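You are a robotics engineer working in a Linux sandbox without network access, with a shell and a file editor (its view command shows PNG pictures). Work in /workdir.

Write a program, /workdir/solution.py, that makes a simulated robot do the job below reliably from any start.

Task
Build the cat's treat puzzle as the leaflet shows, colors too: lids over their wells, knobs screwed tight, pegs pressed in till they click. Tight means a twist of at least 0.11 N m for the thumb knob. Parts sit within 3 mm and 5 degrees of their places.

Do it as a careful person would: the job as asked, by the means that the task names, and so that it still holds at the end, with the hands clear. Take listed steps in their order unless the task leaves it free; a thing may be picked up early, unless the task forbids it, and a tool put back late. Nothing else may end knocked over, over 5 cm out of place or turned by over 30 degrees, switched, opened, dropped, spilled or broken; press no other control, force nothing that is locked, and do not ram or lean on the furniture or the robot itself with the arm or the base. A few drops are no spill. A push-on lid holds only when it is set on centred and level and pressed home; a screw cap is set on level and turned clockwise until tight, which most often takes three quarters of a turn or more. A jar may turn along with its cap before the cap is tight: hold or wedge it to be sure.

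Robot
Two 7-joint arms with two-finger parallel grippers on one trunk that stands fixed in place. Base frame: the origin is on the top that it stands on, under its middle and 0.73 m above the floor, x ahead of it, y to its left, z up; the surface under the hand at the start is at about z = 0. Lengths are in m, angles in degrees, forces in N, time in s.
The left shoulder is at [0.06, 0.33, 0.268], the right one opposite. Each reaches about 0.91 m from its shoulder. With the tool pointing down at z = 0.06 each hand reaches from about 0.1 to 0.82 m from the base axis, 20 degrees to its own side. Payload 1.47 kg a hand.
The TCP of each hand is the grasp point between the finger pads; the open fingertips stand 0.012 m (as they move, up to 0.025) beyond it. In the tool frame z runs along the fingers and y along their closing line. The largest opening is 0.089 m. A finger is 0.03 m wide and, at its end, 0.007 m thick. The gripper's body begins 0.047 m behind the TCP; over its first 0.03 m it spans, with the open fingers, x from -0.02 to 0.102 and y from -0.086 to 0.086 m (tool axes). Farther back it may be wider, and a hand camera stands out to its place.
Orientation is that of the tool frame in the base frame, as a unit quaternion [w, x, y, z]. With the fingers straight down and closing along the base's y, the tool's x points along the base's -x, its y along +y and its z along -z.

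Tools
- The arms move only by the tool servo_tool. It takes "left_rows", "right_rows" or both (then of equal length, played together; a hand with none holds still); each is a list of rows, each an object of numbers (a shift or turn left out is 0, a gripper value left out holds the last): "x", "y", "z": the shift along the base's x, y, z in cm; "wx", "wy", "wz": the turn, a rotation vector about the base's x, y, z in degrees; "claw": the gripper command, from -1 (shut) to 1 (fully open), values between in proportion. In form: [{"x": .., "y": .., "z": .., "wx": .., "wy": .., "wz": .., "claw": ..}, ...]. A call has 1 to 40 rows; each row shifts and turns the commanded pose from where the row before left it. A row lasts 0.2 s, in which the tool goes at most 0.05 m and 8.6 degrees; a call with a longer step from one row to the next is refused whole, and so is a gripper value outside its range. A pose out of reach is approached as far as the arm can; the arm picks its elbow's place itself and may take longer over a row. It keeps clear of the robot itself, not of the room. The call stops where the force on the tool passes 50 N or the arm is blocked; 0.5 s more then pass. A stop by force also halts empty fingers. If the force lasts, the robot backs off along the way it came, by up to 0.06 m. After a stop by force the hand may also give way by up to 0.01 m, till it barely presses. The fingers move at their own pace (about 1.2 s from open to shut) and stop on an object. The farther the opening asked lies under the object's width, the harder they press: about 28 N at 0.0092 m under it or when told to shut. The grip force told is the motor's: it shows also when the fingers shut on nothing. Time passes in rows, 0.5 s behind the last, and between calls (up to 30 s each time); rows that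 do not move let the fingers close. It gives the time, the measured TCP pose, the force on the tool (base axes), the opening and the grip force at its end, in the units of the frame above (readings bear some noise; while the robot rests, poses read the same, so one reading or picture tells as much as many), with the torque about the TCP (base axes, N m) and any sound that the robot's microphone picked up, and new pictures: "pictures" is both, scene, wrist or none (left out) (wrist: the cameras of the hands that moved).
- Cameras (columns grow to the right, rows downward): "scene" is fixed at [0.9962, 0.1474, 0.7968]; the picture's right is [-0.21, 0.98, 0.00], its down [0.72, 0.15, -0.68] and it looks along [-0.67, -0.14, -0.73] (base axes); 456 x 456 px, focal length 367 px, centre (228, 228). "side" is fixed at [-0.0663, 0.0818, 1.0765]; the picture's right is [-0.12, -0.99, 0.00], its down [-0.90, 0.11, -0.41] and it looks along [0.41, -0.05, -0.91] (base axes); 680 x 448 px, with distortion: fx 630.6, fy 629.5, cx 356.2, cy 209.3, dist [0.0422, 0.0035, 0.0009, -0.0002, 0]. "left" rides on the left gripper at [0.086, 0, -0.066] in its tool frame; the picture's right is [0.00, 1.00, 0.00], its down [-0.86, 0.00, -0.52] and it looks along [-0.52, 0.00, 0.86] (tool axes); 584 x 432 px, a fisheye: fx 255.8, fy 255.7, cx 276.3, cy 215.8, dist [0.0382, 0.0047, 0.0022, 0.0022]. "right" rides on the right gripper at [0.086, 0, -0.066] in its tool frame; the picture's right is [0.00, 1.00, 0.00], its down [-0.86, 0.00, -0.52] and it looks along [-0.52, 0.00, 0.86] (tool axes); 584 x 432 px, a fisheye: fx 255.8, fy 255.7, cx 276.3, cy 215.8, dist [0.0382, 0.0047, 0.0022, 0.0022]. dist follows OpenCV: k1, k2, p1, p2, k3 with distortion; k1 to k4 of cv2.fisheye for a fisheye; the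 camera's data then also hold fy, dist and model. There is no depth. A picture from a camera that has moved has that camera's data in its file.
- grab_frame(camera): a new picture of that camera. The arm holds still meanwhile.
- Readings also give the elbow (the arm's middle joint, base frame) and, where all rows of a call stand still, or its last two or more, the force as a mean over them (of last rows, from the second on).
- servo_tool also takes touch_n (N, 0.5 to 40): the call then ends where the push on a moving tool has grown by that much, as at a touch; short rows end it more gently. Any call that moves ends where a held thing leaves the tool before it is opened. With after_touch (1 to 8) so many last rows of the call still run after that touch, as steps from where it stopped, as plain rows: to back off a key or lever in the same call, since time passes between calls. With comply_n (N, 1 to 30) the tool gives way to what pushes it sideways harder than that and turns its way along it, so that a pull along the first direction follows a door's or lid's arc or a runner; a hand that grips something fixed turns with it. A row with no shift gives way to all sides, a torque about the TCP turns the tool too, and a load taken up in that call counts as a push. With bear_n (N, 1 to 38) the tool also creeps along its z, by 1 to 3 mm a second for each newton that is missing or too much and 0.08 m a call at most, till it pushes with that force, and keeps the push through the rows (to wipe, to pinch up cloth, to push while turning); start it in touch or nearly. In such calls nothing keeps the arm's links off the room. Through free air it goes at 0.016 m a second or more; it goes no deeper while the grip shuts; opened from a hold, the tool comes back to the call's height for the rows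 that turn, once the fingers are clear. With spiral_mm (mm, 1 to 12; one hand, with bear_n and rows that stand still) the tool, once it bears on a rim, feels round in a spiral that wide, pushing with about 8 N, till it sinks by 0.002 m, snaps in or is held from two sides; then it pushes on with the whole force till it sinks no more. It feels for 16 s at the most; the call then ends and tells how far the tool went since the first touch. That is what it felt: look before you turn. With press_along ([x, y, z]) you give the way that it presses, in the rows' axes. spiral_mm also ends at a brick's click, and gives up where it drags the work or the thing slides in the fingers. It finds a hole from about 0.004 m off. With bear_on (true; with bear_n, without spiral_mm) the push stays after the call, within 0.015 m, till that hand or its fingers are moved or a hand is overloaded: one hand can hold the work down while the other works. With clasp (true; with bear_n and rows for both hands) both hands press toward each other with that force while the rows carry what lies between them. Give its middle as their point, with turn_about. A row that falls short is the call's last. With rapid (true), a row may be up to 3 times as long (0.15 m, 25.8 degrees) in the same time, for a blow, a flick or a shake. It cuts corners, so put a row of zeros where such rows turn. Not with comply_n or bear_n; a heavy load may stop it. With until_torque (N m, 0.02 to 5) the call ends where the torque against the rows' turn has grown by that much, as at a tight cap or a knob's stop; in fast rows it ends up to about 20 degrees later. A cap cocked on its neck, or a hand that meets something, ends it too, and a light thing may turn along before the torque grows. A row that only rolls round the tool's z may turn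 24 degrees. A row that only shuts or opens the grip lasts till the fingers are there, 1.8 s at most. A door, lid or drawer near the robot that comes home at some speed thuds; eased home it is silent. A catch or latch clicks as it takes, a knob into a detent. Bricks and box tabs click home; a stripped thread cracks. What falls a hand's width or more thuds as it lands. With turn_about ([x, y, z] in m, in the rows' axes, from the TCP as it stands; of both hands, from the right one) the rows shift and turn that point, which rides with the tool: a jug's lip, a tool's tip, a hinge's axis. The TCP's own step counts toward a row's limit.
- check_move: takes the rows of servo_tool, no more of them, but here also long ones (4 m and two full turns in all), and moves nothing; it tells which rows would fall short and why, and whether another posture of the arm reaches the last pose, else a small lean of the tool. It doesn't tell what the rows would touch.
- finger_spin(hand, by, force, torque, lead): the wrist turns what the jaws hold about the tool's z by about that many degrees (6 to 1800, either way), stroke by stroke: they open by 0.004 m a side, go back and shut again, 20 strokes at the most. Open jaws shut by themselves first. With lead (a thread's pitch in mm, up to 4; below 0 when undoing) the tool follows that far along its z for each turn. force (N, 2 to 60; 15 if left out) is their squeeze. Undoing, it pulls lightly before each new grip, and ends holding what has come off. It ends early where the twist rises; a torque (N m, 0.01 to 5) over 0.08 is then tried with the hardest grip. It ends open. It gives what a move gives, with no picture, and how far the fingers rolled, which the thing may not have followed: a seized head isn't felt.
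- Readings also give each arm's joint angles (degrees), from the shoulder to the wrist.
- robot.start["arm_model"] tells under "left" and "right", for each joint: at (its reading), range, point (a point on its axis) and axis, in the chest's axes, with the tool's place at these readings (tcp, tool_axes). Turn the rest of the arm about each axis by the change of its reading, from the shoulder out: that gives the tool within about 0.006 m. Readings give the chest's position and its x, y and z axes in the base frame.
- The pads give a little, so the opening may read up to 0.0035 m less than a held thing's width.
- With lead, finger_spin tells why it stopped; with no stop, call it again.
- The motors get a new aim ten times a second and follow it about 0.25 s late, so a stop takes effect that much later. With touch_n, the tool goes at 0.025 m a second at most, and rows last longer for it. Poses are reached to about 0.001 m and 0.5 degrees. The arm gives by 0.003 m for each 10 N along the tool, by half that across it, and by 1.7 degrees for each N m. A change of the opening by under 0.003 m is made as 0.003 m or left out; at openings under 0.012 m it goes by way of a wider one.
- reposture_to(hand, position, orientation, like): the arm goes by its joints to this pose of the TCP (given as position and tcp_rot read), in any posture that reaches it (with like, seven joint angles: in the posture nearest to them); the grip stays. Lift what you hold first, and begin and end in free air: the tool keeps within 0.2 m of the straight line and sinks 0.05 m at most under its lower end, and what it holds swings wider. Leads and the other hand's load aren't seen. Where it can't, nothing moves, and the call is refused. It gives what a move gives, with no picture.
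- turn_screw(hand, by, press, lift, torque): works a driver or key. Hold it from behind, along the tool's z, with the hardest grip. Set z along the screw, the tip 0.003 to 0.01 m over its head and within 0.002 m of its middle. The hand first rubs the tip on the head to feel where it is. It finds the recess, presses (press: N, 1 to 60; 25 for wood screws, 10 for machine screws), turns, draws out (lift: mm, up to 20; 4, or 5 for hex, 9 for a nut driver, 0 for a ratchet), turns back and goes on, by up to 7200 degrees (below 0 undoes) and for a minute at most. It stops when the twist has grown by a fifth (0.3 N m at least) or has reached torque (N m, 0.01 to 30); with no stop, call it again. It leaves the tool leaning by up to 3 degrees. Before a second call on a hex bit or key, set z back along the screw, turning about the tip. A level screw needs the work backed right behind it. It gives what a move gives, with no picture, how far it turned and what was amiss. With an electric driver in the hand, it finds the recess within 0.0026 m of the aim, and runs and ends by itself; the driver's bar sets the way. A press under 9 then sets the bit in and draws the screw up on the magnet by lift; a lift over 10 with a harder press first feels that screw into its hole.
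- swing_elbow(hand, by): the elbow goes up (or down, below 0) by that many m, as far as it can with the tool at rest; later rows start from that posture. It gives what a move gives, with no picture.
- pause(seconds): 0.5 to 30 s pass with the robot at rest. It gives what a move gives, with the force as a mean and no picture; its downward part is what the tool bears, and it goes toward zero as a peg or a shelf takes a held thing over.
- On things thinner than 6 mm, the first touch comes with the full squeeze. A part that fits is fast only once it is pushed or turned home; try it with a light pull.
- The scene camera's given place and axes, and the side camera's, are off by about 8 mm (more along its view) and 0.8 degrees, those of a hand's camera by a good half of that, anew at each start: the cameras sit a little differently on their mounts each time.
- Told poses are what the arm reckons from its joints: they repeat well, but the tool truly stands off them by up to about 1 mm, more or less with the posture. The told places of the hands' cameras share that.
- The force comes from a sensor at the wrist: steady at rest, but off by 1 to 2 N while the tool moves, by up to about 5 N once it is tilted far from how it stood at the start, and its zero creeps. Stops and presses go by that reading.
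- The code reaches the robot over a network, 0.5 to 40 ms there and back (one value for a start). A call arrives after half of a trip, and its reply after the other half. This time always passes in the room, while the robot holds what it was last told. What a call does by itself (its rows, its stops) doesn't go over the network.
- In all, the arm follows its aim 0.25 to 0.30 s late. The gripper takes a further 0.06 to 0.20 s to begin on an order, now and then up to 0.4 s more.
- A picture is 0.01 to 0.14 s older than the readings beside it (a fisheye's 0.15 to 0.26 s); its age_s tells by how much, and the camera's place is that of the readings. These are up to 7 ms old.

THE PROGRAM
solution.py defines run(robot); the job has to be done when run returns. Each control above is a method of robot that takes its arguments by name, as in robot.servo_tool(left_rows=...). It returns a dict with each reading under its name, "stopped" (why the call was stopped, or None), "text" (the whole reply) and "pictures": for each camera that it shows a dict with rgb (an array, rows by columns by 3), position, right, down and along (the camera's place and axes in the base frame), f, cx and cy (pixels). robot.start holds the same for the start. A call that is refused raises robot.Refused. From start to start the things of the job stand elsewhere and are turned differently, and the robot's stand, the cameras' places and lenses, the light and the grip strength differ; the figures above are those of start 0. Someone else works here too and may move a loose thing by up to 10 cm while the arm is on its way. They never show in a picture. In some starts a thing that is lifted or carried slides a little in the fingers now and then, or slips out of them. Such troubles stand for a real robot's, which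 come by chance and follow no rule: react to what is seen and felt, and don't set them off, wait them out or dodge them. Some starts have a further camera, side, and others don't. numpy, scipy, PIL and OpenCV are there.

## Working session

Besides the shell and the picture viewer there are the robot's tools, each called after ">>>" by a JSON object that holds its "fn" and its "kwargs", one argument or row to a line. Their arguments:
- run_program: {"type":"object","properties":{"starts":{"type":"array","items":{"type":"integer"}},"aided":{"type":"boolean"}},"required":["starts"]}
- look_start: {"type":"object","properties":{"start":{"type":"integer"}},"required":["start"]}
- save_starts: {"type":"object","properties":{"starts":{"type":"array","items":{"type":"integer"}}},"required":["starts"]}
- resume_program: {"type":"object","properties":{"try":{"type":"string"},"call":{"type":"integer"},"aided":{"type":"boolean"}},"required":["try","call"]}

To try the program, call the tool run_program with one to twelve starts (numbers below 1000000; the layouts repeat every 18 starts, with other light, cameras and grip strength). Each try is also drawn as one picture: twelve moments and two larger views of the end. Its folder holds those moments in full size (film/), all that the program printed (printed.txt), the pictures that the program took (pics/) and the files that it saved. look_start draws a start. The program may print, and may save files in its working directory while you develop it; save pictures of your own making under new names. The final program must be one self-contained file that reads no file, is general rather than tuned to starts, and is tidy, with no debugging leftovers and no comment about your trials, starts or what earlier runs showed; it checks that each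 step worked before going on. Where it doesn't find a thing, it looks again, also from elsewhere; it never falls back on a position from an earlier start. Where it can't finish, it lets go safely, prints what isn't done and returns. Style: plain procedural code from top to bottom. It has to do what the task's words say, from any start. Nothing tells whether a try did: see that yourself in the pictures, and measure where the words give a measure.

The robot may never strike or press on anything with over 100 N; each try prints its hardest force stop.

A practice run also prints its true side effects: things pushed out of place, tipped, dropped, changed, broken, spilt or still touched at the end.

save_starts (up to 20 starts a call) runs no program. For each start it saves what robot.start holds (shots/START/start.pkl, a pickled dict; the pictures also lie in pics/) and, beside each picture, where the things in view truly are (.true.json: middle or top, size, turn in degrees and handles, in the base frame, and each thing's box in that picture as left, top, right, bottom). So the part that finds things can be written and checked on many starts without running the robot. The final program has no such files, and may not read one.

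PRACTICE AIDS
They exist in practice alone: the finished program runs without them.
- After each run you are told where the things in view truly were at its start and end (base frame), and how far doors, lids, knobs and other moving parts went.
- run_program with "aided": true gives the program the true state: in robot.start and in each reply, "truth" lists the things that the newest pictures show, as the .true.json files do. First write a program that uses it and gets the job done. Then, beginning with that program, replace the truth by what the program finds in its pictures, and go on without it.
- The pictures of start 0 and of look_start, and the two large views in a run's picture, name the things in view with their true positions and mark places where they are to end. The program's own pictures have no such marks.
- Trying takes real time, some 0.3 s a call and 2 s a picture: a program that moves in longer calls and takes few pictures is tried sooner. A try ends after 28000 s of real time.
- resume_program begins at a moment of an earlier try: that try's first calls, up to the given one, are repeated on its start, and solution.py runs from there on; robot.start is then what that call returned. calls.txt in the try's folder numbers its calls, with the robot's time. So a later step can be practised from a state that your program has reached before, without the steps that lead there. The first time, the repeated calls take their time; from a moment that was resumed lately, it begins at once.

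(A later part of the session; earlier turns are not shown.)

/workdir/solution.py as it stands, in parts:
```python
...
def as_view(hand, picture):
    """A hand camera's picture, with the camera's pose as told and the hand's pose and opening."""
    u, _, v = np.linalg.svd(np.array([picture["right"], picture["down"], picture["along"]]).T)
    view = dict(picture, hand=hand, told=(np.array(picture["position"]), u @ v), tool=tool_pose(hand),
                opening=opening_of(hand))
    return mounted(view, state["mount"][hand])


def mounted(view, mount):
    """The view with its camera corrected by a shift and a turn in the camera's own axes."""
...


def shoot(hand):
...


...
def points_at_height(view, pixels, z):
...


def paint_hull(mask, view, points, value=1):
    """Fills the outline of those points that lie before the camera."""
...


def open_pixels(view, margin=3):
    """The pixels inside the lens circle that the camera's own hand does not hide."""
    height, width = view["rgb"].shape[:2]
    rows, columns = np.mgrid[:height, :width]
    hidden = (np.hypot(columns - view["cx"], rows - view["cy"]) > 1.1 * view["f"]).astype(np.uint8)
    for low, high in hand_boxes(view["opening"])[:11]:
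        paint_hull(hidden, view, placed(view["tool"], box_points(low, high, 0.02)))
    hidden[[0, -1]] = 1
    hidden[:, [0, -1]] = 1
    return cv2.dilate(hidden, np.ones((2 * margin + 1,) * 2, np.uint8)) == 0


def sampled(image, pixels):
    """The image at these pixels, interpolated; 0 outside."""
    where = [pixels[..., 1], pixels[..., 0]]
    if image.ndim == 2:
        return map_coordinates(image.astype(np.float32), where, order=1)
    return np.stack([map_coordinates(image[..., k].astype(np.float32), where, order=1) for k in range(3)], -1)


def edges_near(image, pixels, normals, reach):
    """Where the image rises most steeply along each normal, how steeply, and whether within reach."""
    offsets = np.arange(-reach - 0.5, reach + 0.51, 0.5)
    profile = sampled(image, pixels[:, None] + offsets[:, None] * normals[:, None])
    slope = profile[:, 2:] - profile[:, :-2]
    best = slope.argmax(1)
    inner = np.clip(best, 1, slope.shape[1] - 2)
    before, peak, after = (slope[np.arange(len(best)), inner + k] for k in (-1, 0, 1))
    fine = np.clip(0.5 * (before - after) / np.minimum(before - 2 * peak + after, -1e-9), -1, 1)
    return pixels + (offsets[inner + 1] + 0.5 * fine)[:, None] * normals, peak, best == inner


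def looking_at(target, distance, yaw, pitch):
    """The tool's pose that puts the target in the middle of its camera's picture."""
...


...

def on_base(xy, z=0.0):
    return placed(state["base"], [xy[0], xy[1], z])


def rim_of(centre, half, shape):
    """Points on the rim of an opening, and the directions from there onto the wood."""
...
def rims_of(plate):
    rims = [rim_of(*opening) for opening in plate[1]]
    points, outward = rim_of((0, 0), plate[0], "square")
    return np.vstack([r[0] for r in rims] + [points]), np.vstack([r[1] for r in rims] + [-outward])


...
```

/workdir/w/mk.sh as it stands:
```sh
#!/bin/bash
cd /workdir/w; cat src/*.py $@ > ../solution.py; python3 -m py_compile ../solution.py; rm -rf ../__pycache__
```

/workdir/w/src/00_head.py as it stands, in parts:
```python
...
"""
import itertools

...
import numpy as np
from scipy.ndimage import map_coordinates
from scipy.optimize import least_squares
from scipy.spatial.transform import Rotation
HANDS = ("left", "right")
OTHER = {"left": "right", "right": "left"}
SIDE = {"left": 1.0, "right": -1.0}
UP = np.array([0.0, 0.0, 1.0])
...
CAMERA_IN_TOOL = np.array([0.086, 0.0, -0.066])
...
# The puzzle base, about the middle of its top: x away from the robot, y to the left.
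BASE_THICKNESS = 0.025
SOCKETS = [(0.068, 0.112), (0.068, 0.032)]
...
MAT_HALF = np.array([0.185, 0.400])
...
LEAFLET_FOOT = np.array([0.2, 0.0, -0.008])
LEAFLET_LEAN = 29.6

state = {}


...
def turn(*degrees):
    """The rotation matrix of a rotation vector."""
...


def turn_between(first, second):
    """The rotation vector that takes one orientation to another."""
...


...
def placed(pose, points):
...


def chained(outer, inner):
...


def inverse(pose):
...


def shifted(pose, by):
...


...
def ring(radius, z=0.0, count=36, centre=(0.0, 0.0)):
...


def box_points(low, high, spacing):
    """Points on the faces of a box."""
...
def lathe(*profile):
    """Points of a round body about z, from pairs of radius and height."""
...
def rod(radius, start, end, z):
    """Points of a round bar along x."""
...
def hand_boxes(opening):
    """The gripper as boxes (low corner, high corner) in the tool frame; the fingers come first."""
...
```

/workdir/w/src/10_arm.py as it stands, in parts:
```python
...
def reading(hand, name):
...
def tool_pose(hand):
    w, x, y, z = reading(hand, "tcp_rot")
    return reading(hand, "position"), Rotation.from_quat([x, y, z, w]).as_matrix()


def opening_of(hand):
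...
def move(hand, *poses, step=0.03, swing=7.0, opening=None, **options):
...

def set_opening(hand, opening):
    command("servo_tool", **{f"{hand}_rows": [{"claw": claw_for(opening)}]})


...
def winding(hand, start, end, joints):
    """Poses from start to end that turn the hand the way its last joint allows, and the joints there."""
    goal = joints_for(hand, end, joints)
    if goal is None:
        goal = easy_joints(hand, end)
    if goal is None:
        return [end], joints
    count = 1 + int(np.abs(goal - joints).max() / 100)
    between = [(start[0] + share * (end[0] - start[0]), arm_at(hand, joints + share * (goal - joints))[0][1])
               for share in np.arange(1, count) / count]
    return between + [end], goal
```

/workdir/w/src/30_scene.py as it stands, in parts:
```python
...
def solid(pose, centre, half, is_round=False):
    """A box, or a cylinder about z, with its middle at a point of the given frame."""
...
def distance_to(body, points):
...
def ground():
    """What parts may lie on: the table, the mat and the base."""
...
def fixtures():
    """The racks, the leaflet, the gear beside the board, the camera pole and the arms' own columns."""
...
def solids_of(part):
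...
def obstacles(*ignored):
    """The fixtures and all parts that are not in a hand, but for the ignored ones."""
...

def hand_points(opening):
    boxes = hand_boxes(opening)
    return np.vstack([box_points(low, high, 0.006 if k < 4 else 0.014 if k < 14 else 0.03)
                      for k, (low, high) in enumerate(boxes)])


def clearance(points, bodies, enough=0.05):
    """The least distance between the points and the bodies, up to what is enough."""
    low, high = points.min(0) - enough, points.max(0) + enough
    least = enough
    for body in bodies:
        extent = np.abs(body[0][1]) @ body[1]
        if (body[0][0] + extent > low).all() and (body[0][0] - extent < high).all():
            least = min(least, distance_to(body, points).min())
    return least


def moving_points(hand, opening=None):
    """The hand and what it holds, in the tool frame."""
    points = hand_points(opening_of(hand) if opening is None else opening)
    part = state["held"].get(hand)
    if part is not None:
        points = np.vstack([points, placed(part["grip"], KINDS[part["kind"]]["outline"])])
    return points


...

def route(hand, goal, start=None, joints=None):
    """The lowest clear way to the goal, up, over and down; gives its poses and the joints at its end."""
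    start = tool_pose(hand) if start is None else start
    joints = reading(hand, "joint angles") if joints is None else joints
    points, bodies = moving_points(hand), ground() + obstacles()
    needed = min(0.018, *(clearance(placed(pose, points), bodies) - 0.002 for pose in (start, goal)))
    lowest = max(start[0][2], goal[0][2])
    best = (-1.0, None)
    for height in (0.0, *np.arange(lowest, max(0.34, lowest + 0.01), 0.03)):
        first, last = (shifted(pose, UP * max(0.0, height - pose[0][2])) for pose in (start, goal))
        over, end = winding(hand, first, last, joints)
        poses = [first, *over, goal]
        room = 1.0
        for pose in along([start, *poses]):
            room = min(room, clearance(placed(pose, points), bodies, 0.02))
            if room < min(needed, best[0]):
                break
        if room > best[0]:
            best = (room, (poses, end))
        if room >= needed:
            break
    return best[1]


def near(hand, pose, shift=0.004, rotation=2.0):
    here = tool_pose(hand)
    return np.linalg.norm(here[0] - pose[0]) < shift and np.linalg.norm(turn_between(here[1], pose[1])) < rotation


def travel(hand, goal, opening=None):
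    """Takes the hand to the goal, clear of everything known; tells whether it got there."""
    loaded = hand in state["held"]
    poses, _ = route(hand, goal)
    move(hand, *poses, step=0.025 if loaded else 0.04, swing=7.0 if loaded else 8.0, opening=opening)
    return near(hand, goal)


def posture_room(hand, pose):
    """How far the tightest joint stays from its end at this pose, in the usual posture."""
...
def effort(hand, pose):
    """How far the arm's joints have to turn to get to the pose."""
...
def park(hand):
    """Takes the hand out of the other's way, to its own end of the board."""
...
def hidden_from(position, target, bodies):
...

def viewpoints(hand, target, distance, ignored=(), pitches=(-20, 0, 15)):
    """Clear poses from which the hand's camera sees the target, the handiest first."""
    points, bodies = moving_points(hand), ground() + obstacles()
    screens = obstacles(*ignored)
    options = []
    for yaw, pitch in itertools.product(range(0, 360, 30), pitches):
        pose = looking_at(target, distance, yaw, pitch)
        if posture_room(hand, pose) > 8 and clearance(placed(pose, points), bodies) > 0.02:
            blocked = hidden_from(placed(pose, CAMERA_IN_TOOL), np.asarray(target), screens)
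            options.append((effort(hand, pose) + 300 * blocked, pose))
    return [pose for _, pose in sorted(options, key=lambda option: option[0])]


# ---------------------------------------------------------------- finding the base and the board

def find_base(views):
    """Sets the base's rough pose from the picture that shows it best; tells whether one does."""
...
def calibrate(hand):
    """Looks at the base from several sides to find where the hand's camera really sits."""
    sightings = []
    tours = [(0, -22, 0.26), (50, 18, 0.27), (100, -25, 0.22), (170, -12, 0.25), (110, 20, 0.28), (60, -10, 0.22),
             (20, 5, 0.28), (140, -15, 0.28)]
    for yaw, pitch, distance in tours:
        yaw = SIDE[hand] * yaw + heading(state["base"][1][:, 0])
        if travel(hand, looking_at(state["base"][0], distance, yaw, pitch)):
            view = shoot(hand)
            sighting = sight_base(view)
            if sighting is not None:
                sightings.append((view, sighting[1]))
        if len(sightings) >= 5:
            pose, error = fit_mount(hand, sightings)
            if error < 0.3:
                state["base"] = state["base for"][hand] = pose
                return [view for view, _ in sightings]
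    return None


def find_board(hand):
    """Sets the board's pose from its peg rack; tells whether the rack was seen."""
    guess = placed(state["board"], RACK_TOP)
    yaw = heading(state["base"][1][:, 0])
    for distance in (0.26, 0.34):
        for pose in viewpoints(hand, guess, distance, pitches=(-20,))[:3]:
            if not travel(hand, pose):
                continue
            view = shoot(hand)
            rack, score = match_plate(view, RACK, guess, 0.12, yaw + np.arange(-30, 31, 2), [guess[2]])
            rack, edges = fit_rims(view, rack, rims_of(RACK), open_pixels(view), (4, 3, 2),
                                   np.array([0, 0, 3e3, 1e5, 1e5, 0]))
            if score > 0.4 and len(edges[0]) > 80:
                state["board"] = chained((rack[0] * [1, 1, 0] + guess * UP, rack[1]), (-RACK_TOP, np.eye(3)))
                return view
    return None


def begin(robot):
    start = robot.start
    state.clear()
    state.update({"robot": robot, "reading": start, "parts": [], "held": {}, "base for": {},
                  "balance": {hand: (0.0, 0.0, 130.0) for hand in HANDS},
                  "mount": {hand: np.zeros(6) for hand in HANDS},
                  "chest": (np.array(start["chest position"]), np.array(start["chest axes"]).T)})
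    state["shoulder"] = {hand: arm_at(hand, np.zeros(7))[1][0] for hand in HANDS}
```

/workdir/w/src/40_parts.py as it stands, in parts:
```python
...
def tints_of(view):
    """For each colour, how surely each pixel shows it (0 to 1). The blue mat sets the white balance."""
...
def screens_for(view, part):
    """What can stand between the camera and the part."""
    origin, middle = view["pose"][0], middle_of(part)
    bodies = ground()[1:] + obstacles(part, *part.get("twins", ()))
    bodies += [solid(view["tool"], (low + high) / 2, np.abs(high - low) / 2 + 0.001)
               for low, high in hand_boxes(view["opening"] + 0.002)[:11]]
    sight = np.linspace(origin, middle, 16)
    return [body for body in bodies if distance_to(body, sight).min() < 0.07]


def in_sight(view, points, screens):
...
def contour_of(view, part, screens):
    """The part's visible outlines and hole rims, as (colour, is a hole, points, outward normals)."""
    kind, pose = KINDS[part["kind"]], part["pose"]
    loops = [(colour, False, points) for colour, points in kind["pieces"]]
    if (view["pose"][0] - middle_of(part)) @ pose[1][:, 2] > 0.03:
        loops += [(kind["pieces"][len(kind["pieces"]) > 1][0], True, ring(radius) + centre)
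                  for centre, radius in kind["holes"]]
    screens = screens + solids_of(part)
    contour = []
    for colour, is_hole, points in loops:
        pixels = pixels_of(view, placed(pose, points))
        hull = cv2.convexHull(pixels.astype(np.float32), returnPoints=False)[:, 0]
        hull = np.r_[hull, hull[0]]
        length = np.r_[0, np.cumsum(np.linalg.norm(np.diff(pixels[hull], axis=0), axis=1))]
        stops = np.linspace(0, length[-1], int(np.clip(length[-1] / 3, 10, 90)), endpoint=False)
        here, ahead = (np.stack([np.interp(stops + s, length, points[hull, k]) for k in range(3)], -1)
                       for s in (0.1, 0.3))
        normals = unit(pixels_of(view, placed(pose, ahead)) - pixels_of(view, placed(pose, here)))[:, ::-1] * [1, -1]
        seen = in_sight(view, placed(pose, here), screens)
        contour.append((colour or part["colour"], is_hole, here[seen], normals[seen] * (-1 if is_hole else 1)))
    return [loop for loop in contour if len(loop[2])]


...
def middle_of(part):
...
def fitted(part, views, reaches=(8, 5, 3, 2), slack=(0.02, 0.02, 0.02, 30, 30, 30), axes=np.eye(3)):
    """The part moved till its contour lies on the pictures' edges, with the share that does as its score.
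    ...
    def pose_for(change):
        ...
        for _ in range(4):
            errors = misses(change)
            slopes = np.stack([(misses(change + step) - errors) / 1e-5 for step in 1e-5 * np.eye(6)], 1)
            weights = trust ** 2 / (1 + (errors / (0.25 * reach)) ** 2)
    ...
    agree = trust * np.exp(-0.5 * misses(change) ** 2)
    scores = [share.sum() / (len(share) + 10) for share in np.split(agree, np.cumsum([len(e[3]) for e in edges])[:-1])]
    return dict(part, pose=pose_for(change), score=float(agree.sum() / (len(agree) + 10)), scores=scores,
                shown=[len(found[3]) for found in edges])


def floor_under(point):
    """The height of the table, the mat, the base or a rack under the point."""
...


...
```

View /workdir/w/v.png

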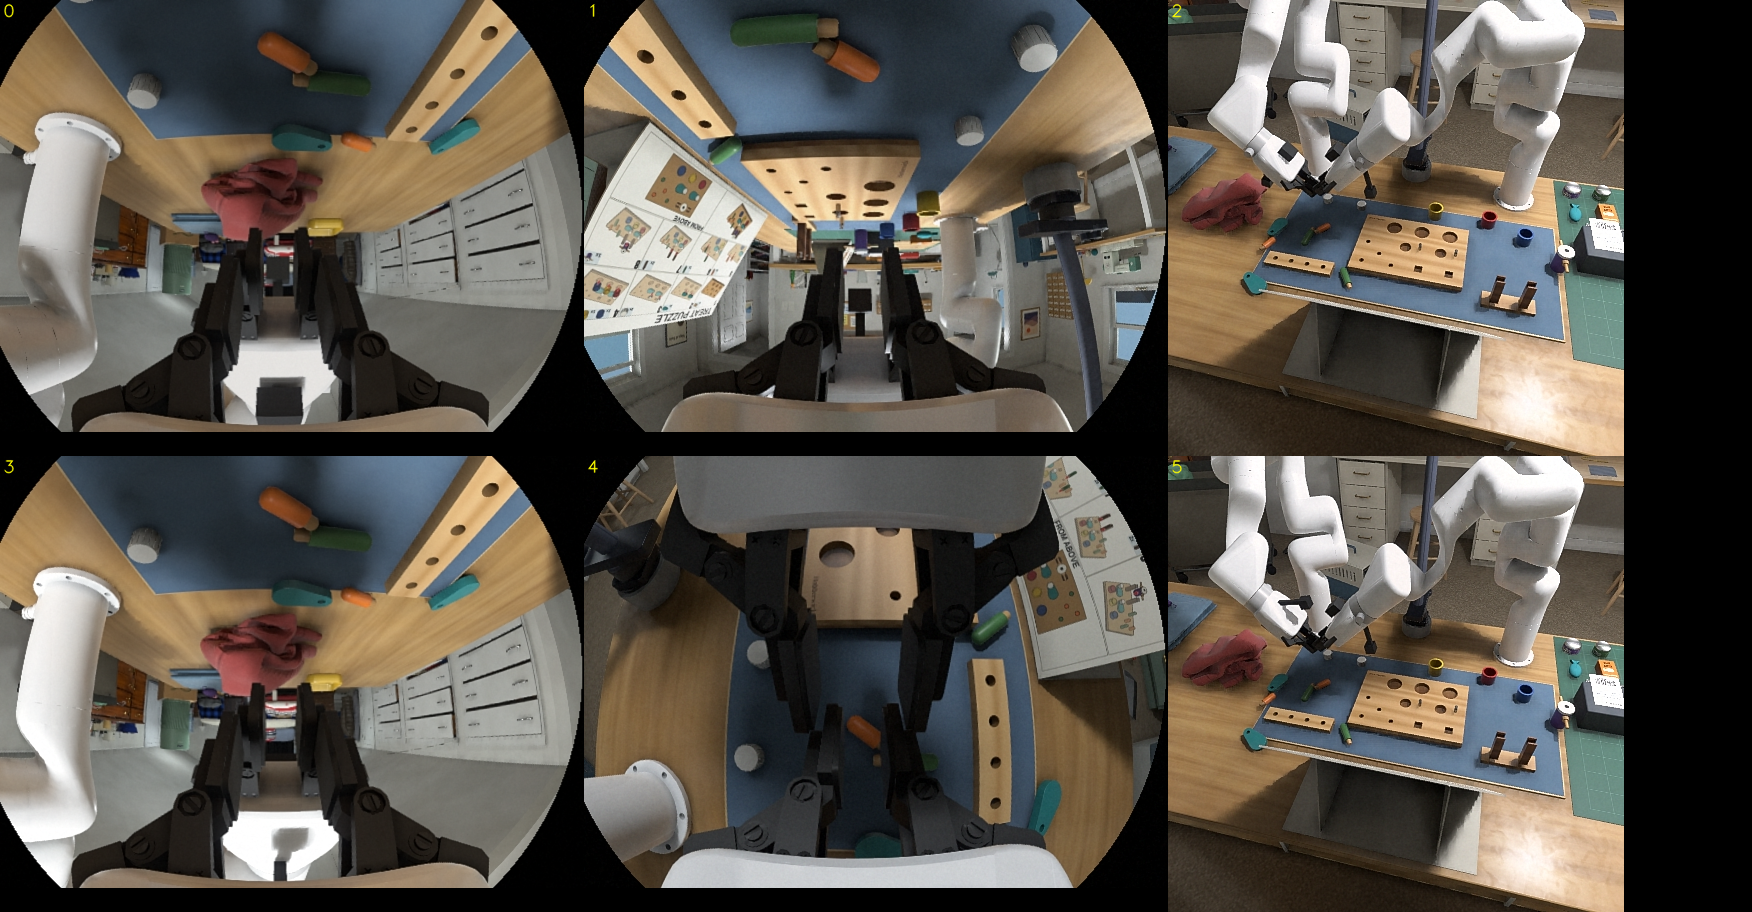

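```bash
cd /workdir/w; python3 - <<'E'
s=open('src/00_head.py').read()
s=s.replace("BASE_THICKNESS = 0.025","BASE_THICKNESS = 0.024\nRIM_HEIGHT = 0.001")
s=s.replace("LEAFLET_LEAN = 29.6\n","LEAFLET_LEAN = 29.6\nTALLEST_LOOSE = 0.105\n")
open('src/00_head.py','w').write(s)

s=open('src/10_arm.py').read()
s=s.replace('return reading(hand, "position"), Rotation','return reading(hand, "position") + state["offset"][hand], Rotation')
s=s.replace('''def set_opening(''','''def settle(hand, pose):
    """Goes to a pose nearby and takes out what the arm misses it by."""
    for _ in range(3):
        if move(hand, pose, step=0.01, swing=4.0) or near(hand, pose, 0.0004, 0.4):
            break


def near(hand, pose, shift=0.004, rotation=2.0):
    here = tool_pose(hand)
    return np.linalg.norm(here[0] - pose[0]) < shift and np.linalg.norm(turn_between(here[1], pose[1])) < rotation


def backed(pose, distance):
    """The pose drawn back along the fingers."""
    return shifted(pose, -distance * pose[1][:, 2])


def set_opening(''')
open('src/10_arm.py','w').write(s)

s=open('src/20_cam.py').read()
s=s.replace('''    """A hand camera's picture, with the camera's pose as told and the hand's pose and opening."""''','''    """A hand camera's picture, with the camera's pose as told and the hands' poses and openings."""''')
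s=s.replace('''    view = dict(picture, hand=hand, told=(np.array(picture["position"]), u @ v), tool=tool_pose(hand),
                opening=opening_of(hand))
''','''    view = dict(picture, hand=hand, told=(picture["position"] + state["offset"][hand], u @ v),
                hands={name: (tool_pose(name), opening_of(name)) for name in HANDS})
''')
s=s.replace('''    """The pixels inside the lens circle that the camera's own hand does not hide."""''','''    """The pixels inside the lens circle that neither the camera's own hand nor the given parts hide."""''')
s=s.replace("def open_pixels(view, margin=3):","def open_pixels(view, margin=3, parts=()):")
s=s.replace('''    for low, high in hand_boxes(view["opening"])[:11]:
        paint_hull(hidden, view, placed(view["tool"], box_points(low, high, 0.02)))
''','''    tool, opening = view["hands"][view["hand"]]
    for low, high in hand_boxes(opening)[:11]:
        paint_hull(hidden, view, placed(tool, box_points(low, high, 0.02)))
    for part in parts:
        for _, points in KINDS[part["kind"]]["pieces"]:
            paint_hull(hidden, view, placed(part["pose"], points))
''')
a=s.index("    where = [pixels[..., 1]");b=s.index("def edges_near")
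s=s[:a]+'''    if not pixels.size:
        return np.zeros(pixels.shape[:-1] + image.shape[2:], np.float32)
    grid = pixels.astype(np.float32).reshape(len(pixels), -1, 2)
    values = cv2.remap(np.asarray(image, np.float32), grid, None, cv2.INTER_LINEAR)
    return values.reshape(pixels.shape[:-1] + image.shape[2:])


'''+s[b:]
s=s.replace("    return np.vstack([r[0] for r in rims] + [points]), np.vstack([r[1] for r in rims] + [-outward])","    rims.append((points, -outward))\n    return np.vstack([rim[0] for rim in rims]) + RIM_HEIGHT * UP, np.vstack([rim[1] for rim in rims])")
s=s.replace('''def on_base(xy, z=0.0):
    return placed(state["base"], [xy[0], xy[1], z])


''','')
open('src/20_cam.py','w').write(s)
s=open('src/00_head.py').read()
s=s.replace("from scipy.ndimage import map_coordinates\n","")
open('src/00_head.py','w').write(s)
E
cat > src/05_kinds.py <<'E'
# ---------------------------------------------------------------- the parts
# A part's frame has its origin under the part and z up as it is built in.
#   colours: one for each part of the kind        area: about what a camera sees of that colour
#   pieces:  convex, each with its colour (None: the part's own)
#   holes:   rims (middle, radius) round a dark inside
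#   solids:  (middle, half sizes, round) for tests of clearance and sight
#   rests:   the ways it can lie, the usual one first, each with the yaws to try
#   turns:   the yaws that leave it the same      alike: turns of it that look nearly the same
#   holds:   grasps from above: (yaws, the point between the fingertips, width, cost)
#   waists:  where along it the fingers of a hand that passes it on may sit

TENON = 0.012
LID_HOLE = 0.040
FORK_FLOOR = 0.085
AXLE_HEIGHT = 0.050
AXLE_RADIUS = 0.004
UPRIGHT, ON_SIDE, ON_HEAD = np.eye(3), turn(90, 0, 0), turn(180, 0, 0)
ALL_ROUND, HALF_ROUND = range(0, 360, 15), range(0, 180, 15)


def peg_kind(length, colour, waists):
    head = [(0.002 + 0.007 * np.cos(a), length - 0.007 + 0.007 * np.sin(a)) for a in np.radians([0, 22, 45, 68, 90])]
    return {"colours": [colour] * 2, "area": 0.018 * (length - TENON), "height": length, "width": 0.018,
            "pieces": [(None, lathe((0.009, TENON), *head)),
                       ("wood", lathe((0.005, 0), (0.006, 0.0015), (0.006, TENON)))],
            "holes": [],
            "solids": [((0, 0, (length + TENON) / 2 - 0.001), (0.009, 0.009, (length - TENON) / 2 - 0.001), True),
                       ((0, 0, length / 2), (0.006, 0.006, length / 2), True)],
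            "rests": [(ON_SIDE, ALL_ROUND), (UPRIGHT, [0])], "turns": ALL_ROUND, "alike": [],
            "holds": [(ALL_ROUND, (0, 0, length - 0.020), 0.018, 0)], "waists": waists}


KINDS = {
    "lid": {
        "colours": ["teal"] * 2, "area": 0.0024, "height": 0.012, "width": 0.042,
        "pieces": [(None, np.vstack([ring(radius, z, 48, (x, 0)) for radius, x in ((0.0209, 0), (0.0129, LID_HOLE))
                                     for z in (0, 0.012)]))],
        "holes": [((LID_HOLE, 0, 0.012), 0.0048)],
        "solids": [((share * LID_HOLE, 0, 0.006), (0.021 - share * 0.008,) * 2 + (0.006,), True)
                   for share in np.linspace(0, 1, 4)],
        "rests": [(UPRIGHT, ALL_ROUND)], "turns": [0], "alike": [],
        "holds": [([0, 180], (0.004, 0, 0.002), 0.042, 0), ([0, 180], (-0.008, 0, 0.002), 0.042, 0.3),
                  ([90, 270], (0.016, 0, 0.002), 0.074, 0.2)], "waists": []},
    "knob": {
        "colours": ["white"] * 2, "area": 0.0008, "height": 0.020, "width": 0.028,
        "pieces": [(None, lathe((0.014, 0), (0.014, 0.018), (0.0134, 0.020)))],
        "holes": [],
        "solids": [((0, 0, 0.010), (0.014, 0.014, 0.010), True)],
        "rests": [(UPRIGHT, [0])], "turns": ALL_ROUND, "alike": [],
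        "holds": [(ALL_ROUND, (0, 0, 0.005), 0.028, 0)], "waists": []},
    "cup": {
        "colours": ["red", "yellow", "blue"], "area": 0.0019, "height": 0.038, "width": 0.042,
        "pieces": [(None, lathe((0.0209, 0), (0.0209, 0.036))), (None, lathe((0.0222, 0.0375), (0.0222, 0.0378)))],
        "holes": [((0, 0, 0.0378), 0.0171)],
        "solids": [((0, 0, 0.019), (0.021, 0.021, 0.019), True)],
        "rests": [(UPRIGHT, [0]), (ON_SIDE, ALL_ROUND)], "turns": ALL_ROUND, "alike": [],
        "holds": [(ALL_ROUND, (0, 0, 0.023), 0.042, 0)], "waists": [0.004]},
    "short peg": peg_kind(0.050, "orange", [0.012, 0.008]),
    "tall peg": peg_kind(0.067, "green", [0.028, 0.020, 0.012]),
    "post": {
        "colours": ["brown"] * 2, "area": 0.0015, "height": 0.100, "width": 0.020,
        "pieces": [(None, box_points((-0.01, -0.01, 0), (0.01, 0.01, FORK_FLOOR), 1))]
        + [(None, box_points((-0.01, s * 0.0053, FORK_FLOOR), (0.01, s * 0.01, 0.100), 1)) for s in (1, -1)],
        "holes": [],
        "solids": [((0, 0, FORK_FLOOR / 2), (0.01, 0.01, FORK_FLOOR / 2), False)]
        + [((0, s * 0.0077, 0.0925), (0.01, 0.0023, 0.0075), False) for s in (1, -1)],
        "rests": [(UPRIGHT, HALF_ROUND), (ON_SIDE, ALL_ROUND), (turn(0, 90, 0), ALL_ROUND)],
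        "turns": [0, 180], "alike": [turn(0, 0, 90)],
        "holds": [([0, 90, 180, 270], (0, 0, 0.066), 0.020, 0)], "waists": [0.045, 0.030]},
    "drum": {
        "colours": ["white"], "area": 0.0015, "height": 0.0705, "width": 0.042,
        "pieces": [(None, lathe((0.0208, 0.062), (0.0208, 0.0705))), ("purple", lathe((0.0198, 0), (0.0198, 0.062)))]
        + [("wood", rod(AXLE_RADIUS, s * 0.0286, s * 0.053, AXLE_HEIGHT)) for s in (1, -1)]
        + [("wood", rod(0.008, s * 0.020, s * 0.0286, AXLE_HEIGHT)) for s in (1, -1)],
        "holes": [((0, 0, 0.0705), 0.0054)],
        "solids": [((0, 0, 0.031), (0.020, 0.020, 0.031), True), ((0, 0, 0.0662), (0.021, 0.021, 0.0043), True),
                   ((0, 0, AXLE_HEIGHT), (0.053, 0.003, 0.003), False)],
        "rests": [(UPRIGHT, HALF_ROUND), (ON_SIDE, ALL_ROUND)], "turns": [0, 180],
        "alike": [turn(0, 0, yaw) for yaw in range(20, 180, 20)],
        "holds": [([0, 180], (0, 0, 0.046), 0.042, 0), ([20, 160, 200, 340], (0, 0, 0.046), 0.042, 0.2)],
        "waists": [0.022]},
}
for shape in KINDS.values():
    shape["outline"] = np.vstack([points[::1 + len(points) // 40] for _, points in shape["pieces"]])
    shape["middle"] = (shape["outline"].min(0) + shape["outline"].max(0)) / 2


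E
python3 - <<'E'
s=open('/workdir/w/src/30_scene.py').read()
a=s.index("def hand_points");b=s.index("def clearance")
s=s[:a]+'''def hand_solids(tool, opening):
    return [solid(tool, (low + high) / 2, np.abs(high - low) / 2) for low, high in hand_boxes(opening)]


def surroundings(hand, *ignored):
    """All that a hand has to keep clear of; till the parts are found, also wherever they might be."""
    other = OTHER[hand]
    bodies = ground() + obstacles(*ignored) + hand_solids(tool_pose(other), opening_of(other))
    if other in state["held"]:
        bodies += solids_of(state["held"][other])
    if not state["surveyed"]:
        bodies.append(solid(state["board"], (0, 0, 0), (1, 1, TALLEST_LOOSE)))
    return bodies


@functools.lru_cache(maxsize=64)
def hand_points(opening):
    boxes = hand_boxes(opening)
    return np.vstack([box_points(low, high, 0.006 if k < 4 else 0.014 if k < 14 else 0.03)
                      for k, (low, high) in enumerate(boxes)])


'''+s[b:]
s=s.replace('''def moving_points(hand, opening=None):
    """The hand and what it holds, in the tool frame."""
    points = hand_points(opening_of(hand) if opening is None else opening)
''','''def moving_points(hand, opening=None):
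    """The hand, as it is or opened this far, and what it holds, in the tool frame."""
    points = hand_points(opening_of(hand))
    if opening is not None:
        points = np.vstack([points, hand_points(opening)])
''')
s=s.replace('''def route(hand, goal, start=None, joints=None):
    """The lowest clear way to the goal, up, over and down; gives its poses and the joints at its end."""
    start = tool_pose(hand) if start is None else start
    joints = reading(hand, "joint angles") if joints is None else joints
    points, bodies = moving_points(hand), ground() + obstacles()
''','''def route(hand, goal, opening):
    """The poses of the lowest clear way to the goal: up, over and down."""
    start, joints = tool_pose(hand), reading(hand, "joint angles")
    points, bodies = moving_points(hand, opening), surroundings(hand)
''')
s=s.replace('''        over, end = winding(hand, first, last, joints)
        poses = [first, *over, goal]
''','''        poses = [first, *winding(hand, first, last, joints), goal]
''').replace("best = (room, (poses, end))","best = (room, poses)")
a=s.index("def near(");b=s.index("def travel")
s=s[:a]+s[b:]
s=s.replace('''    poses, _ = route(hand, goal)
    move(hand, *poses, step=0.025 if loaded else 0.04, swing=7.0 if loaded else 8.0, opening=opening)
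''','''    move(hand, *route(hand, goal, opening), step=0.025 if loaded else 0.04, swing=7.0 if loaded else 8.0,
         opening=opening)
''')
a=s.index("def viewpoints");b=s.index("# ---------------------------------------------------------------- finding the base")
s=s[:a]+'''def viewpoints(hand, target, distance, ignored=(), pitches=(-20, 0, 15), apart_from=None):
    """Clear poses from which the hand's camera sees the target, the handiest first."""
    points, bodies, screens = moving_points(hand), surroundings(hand), obstacles(*ignored)
    options = []
    for yaw, pitch in itertools.product(range(0, 360, 30), pitches):
        pose = looking_at(target, distance, yaw, pitch)
        camera = placed(pose, CAMERA_IN_TOOL)
        if clearance(placed(pose, points), bodies, 0.02) >= 0.02 and posture_room(hand, pose) > 8:
            cost = effort(hand, pose) + 300 * hidden_from(camera, np.asarray(target), screens)
            if apart_from is not None:
                cost += 0.5 * np.linalg.norm(turn_between(pose[1], apart_from[1]))
                cost += 4000 * max(0.0, 0.09 - np.linalg.norm(camera - placed(apart_from, CAMERA_IN_TOOL)))
            options.append((cost, pose))
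    return [pose for _, pose in sorted(options, key=lambda option: option[0])]


'''+s[b:]
s=s.replace('''            if error < 0.3:
                state["base"] = state["base for"][hand] = pose
                return [view for view, _ in sightings]
    return None
''','''            if error < 0.3:
                return pose, [mounted(view, state["mount"][hand]) for view, _ in sightings]
    return None
''').replace('''to find where the hand's camera really sits."""''','''to find where the hand's camera really sits.

    Gives the base's pose as this arm reckons it and the pictures, or None.
    """''')
s=s.replace('''"parts": [], "held": {}, "base for": {},
''','''"parts": [], "held": {}, "surveyed": False,
                  "offset": {hand: np.zeros(3) for hand in HANDS},
''')
open('/workdir/w/src/30_scene.py','w').write(s)
s=open('/workdir/w/src/10_arm.py').read()
s=s.replace('''allows, and the joints there."""''','''allows."""''').replace("return [end], joints","return [end]").replace("return between + [end], goal","return between + [end]")
open('/workdir/w/src/10_arm.py','w').write(s)
s=open('/workdir/w/src/00_head.py').read()
s=s.replace("import itertools","import functools\nimport itertools")
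open('/workdir/w/src/00_head.py','w').write(s)

s=open('/workdir/w/src/40_parts.py').read()
s=s.replace('''    bodies += [solid(view["tool"], (low + high) / 2, np.abs(high - low) / 2 + 0.001)
               for low, high in hand_boxes(view["opening"] + 0.002)[:11]]
''','''    for hand, (tool, opening) in view["hands"].items():
        boxes = hand_solids(tool, opening + 0.002)[:11 if hand == view["hand"] else None]
        bodies += [(pose, half + 0.001, False) for pose, half, _ in boxes]
''')
s=s.replace('''        loops += [(kind["pieces"][len(kind["pieces"]) > 1][0], True, ring(radius) + centre)
                  for centre, radius in kind["holes"]]
''','''        loops += [(None, True, ring(radius) + centre) for centre, radius in kind["holes"]]
''')
s=s[:s.index("def floor_under")]
s=s.replace('''    return dict(part, pose=pose_for(change), score=float(agree.sum() / (len(agree) + 10)), scores=scores,
                shown=[len(found[3]) for found in edges])
''','''    return dict(part, pose=pose_for(change), score=float(agree.sum() / (len(agree) + 10)), scores=scores)
''')
s+='''def turned(part, rotation):
    """The part turned about its middle, in its own axes."""
    middle = KINDS[part["kind"]]["middle"]
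    return dict(part, pose=chained(part["pose"], (middle - rotation @ middle, rotation)))


def best_fit(part, views):
    """The best fit of the part and of those turns of it that look alike."""
    options = [part] + [turned(part, rotation) for rotation in KINDS[part["kind"]]["alike"]]
    return max((fitted(option, views, slack=(0.02, 0.02, 0.004, 10, 10, 30)) for option in options),
               key=lambda fit: fit["score"])


def share_seen(view, part):
    points = placed(part["pose"], KINDS[part["kind"]]["outline"])
    return in_sight(view, points, screens_for(view, part)).mean()


'''
open('/workdir/w/src/40_parts.py','w').write(s)
E
cat > src/45_find.py <<'E'
# ---------------------------------------------------------------- finding the parts

def floor_under(point):
    """The height of the table, the mat or the base under the point."""
    tops = [(body[0][0][2] + body[1][2], body) for body in ground()]
    return max(top for top, body in tops if distance_to(body, np.array([[*point[:2], top - 0.001]]))[0] < 0)


def leans_at(point):
    """The tilts that a part may have here: none, or outward over an edge of the mat nearby."""
    local = placed(inverse(state["board"]), point)[:2]
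    leans = [np.eye(3)]
    for k in np.flatnonzero(np.abs(np.abs(local) - MAT_HALF) < 0.03):
        leans.append(turn(15 * np.sign(local[k]) * np.cross(UP, state["board"][1][:, k])))
    return leans


def paint_own(mask, view, part, value=1):
    for colour, points in KINDS[part["kind"]]["pieces"]:
        if colour is None:
            paint_hull(mask, view, placed(part["pose"], points), value)


def overlap(view, part, mask, usable):
    """How well the pieces in the part's own colour cover a mask, where the picture is usable."""
    drawn = np.zeros(mask.shape, np.uint8)
    paint_own(drawn, view, part)
    x, y, width, height = cv2.boundingRect(drawn)
    window = np.s_[max(y - 5, 0):y + height + 5, max(x - 5, 0):x + width + 5]
    drawn, mask = (drawn[window] > 0) & usable[window], mask[window] > 0
    return (drawn & mask).sum() / ((drawn | mask).sum() + 20)


def guesses_at(view, pixel, kind, colour, rest, yaws):
    """The ways in which such a part could rest with the middle of its colour at this pixel."""
    shape = KINDS[kind]
    own = np.vstack([points for tint, points in shape["pieces"] if tint is None])
    centre = (own.min(0) + own.max(0)) / 2
    height = (rest @ centre)[2] - (shape["outline"] @ rest.T)[:, 2].min()
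    spot = points_at_height(view, pixel, state["board"][0][2] + height)
    for k, lean in enumerate(leans_at(spot)):
        floor = state["board"][0][2] - 0.002 if k else floor_under(spot)
        for yaw in yaws:
            rotation = lean @ turn(0, 0, yaw) @ rest
            position = points_at_height(view, pixel, floor + height) - rotation @ centre
            yield {"kind": kind, "colour": colour, "pose": (position, rotation), "twins": loose_parts(kind, colour)}


def varied(guesses, count):
    """The first few guesses whose orientations differ clearly."""
    chosen = []
    for guess in guesses:
        if len(chosen) < count and all(np.trace(guess["pose"][1].T @ other["pose"][1]) < 2.94 for other in chosen):
            chosen.append(guess)
    return chosen


def in_work_area(point):
    x, y, _ = placed(inverse(state["board"]), point)
    return -MAT_HALF[0] - 0.09 < x < MAT_HALF[0] + 0.19 and -MAT_HALF[1] - 0.2 < y < MAT_HALF[1] + 0.09


def merit(part):
    return part["score"] + 0.3 * part["cover"]


def candidates_in(view, kind, colour, fallen):
    """Unknown parts of this kind and colour that the picture shows; fallen ones may lie in any way."""
    shape, usable = KINDS[kind], open_pixels(view)
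    mask = ((tints_of(view)[colour] > 0.5) & usable).astype(np.uint8)
    mask = cv2.morphologyEx(cv2.morphologyEx(mask, cv2.MORPH_OPEN, np.ones((2, 2))), cv2.MORPH_CLOSE, np.ones((3, 3)))
    for part in state["parts"]:
        if not part.get("doubted"):
            paint_own(mask, view, part, 0)
    mask = cv2.morphologyEx(mask, cv2.MORPH_OPEN, np.ones((3, 3)))
    _, labels, stats, centres = cv2.connectedComponentsWithStats(mask)
    standing = fixtures()[2:4] + fixtures()[7:]
    found = []
    for k in 1 + np.argsort(-stats[1:, cv2.CC_STAT_AREA])[:25]:
        spot = points_at_height(view, centres[k], state["board"][0][2] + shape["height"] / 3)
        distance = np.linalg.norm(spot - view["pose"][0])
        size = stats[k, cv2.CC_STAT_AREA] * (distance / view["f"]) ** 2 / shape["area"]
        if not (0.15 < size < 4 and distance < 0.5 and in_work_area(spot) and in_sight(view, spot[None], standing)[0]):
            continue
        blob = np.argwhere(labels == k)[:, ::-1].astype(float)
        spread = np.linalg.svd(blob - centres[k], full_matrices=False)
        lengthwise = spread[2][0] * spread[1][0] / np.sqrt(len(blob))
        seeds = [centres[k]] + ([centres[k] + lengthwise, centres[k] - lengthwise] if size > 1.3 else [])
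        fits = []
        for rest in shape["rests"][:None if fallen else 1]:
            guesses = [guess for seed in seeds for guess in guesses_at(view, seed, kind, colour, *rest)]
            for guess in guesses:
                guess["cover"] = overlap(view, guess, mask, usable)
            guesses = sorted((guess for guess in guesses if guess["cover"] > 0.2), key=lambda guess: -guess["cover"])
            fits += [fitted(guess, [view], (8, 4, 2), (0.02, 0.02, 0.002, 4, 4, 30))
                     for guess in varied(guesses, 12 if kind == "drum" else 6)]
        for fit in fits:
            fit["cover"] = overlap(view, fit, mask, usable)
        found += sorted(fits, key=merit)[-1:]
    return [part for part in found if part["cover"] > 0.3 and part["score"] > 0.2]


def loose_parts(kind, colour):
    return [part for part in state["parts"] if (part["kind"], part["colour"]) == (kind, colour) and "seat" not in part]


def forget(part):
    state["parts"] = [other for other in state["parts"] if other is not part]


def apart(first, second):
    return np.linalg.norm(middle_of(first) - middle_of(second))


def missing(kind, colour):
    sure = [part for part in state["parts"] if (part["kind"], part["colour"]) == (kind, colour)
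            and not part.get("doubted")]
    return KINDS[kind]["colours"].count(colour) - len(sure)


def take_stock(views, fallen=False):
    """Looks for all missing parts in the pictures, and enters those that fit in all that show them."""
    for kind, colour in dict.fromkeys((kind, colour) for kind in KINDS for colour in KINDS[kind]["colours"]):
        if missing(kind, colour) <= 0:
            continue
        seen, fits = [], []
        for part in sorted((part for view in views for part in candidates_in(view, kind, colour, fallen)),
                           key=merit, reverse=True):
            if len(seen) < 8 and sum(apart(part, other) < 0.015 for other in seen) < 2:
                seen.append(part)
                showing = sorted((view for view in views if share_seen(view, part) > 0.5),
                                 key=lambda view: np.linalg.norm(view["pose"][0] - middle_of(part)))
                fits += [best_fit(part, showing[:3])] if showing else []
        for fit in sorted(fits, key=merit, reverse=True):
            taken = any(apart(fit, part) < 0.015 for part in state["parts"] if not part.get("doubted"))
            if missing(kind, colour) > 0 and fit["score"] > LEAST_SCORE and not taken:
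                doubted = [part for part in loose_parts(kind, colour) if part.get("doubted")]
                if doubted:
                    forget(min(doubted, key=lambda part: apart(part, fit)))
                state["parts"].append({key: fit[key] for key in ("kind", "colour", "pose", "score")})


def notice(view):
    """Checks the loose parts near the camera against a new picture, and looks for those that have gone."""
    for part in state["parts"]:
        at_rest = "seat" not in part and not any(part is held for held in state["held"].values())
        if at_rest and np.linalg.norm(middle_of(part) - view["pose"][0]) < 0.3 and share_seen(view, part) > 0.7:
            part["doubted"] = fitted(part, [view], (4, 2), (0.002, 0.002, 0.001, 3, 3, 5))["score"] < 0.6 * LEAST_SCORE
    take_stock([view], fallen=True)


def look_at(hand, target, distance, **options):
    """A picture of the target from a handy viewpoint, or None."""
    for farther, pitches in ((0.0, options.pop("pitches", (-20, 0, 15))), (0.06, (-35, -10, 25)), (0.14, (-35, 0, 25))):
        for pose in viewpoints(hand, target, distance + farther, pitches=pitches, **options)[:3]:
            if travel(hand, pose):
                return shoot(hand)
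    return None


def tour(hand):
    """Pictures of the hand's end of the board."""
    spots = [(-0.12, 0.22), (-0.06, 0.40), (0.13, 0.38), (0.10, 0.20)]
    views = [look_at(hand, placed(state["board"], (x, SIDE[hand] * y, 0)), 0.27, pitches=(-25,)) for x, y in spots]
    return [view for view in views if view is not None]


def survey():
    """Calibrates both cameras and finds the board and the parts; tells whether that worked."""
    views = []
    for hand in HANDS:
        park(OTHER[hand])
        calibration = calibrate(hand)
        if calibration is None:
            return False
        pose, pictures = calibration
        if hand == HANDS[0]:
            state["base"], state["board"] = pose, shifted(pose, -UP * BASE_THICKNESS)
        else:
            state["offset"][hand] = state["base"][0] - pose[0]
            if not find_board(hand):
                return False
        views += [dict(view, pose=shifted(view["pose"], state["offset"][hand])) for view in pictures[::2]] + tour(hand)
    take_stock(views)
    state["surveyed"] = True
    return True


E
python3 - <<'E'
s=open('/workdir/w/src/00_head.py').read()
s=s.replace("\nstate = {}","\nLEAST_SCORE = 0.3\n\nstate = {}")
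open('/workdir/w/src/00_head.py','w').write(s)
s=open('/workdir/w/src/30_scene.py').read()
s=s.replace('''                return view
    return None


def begin''','''                return True
    return False


def begin''')
open('/workdir/w/src/30_scene.py','w').write(s)
E
cat > dev_e2.py <<'E'
import pickle,time
_ts=take_stock
def take_stock(views,fallen=False):
    pickle.dump(([{k:v for k,v in w.items() if k not in('tints','soft')} for w in views],{k:v for k,v in state.items() if k not in('robot','reading')}),open('survey.pkl','wb'))
def run(robot):
    begin(robot)
    print(find_base([as_view(h,robot.start['pictures'][h]) for h in HANDS]))
    print(survey(),state['offset'],state['base'][0],state['board'][0],state['reading']['time'])
    state['surveyed']=False
    P=chained(state['board'],(LEAFLET_FOOT,turn(0,LEAFLET_LEAN,0)))
    v=look_at('right',placed(P,(0,-0.10,0.05)),0.17,pitches=(0,15))
    pickle.dump(v,open('leaflet.pkl','wb'))
E
./mk.sh dev_e2.py
```

```text
(no output)
```

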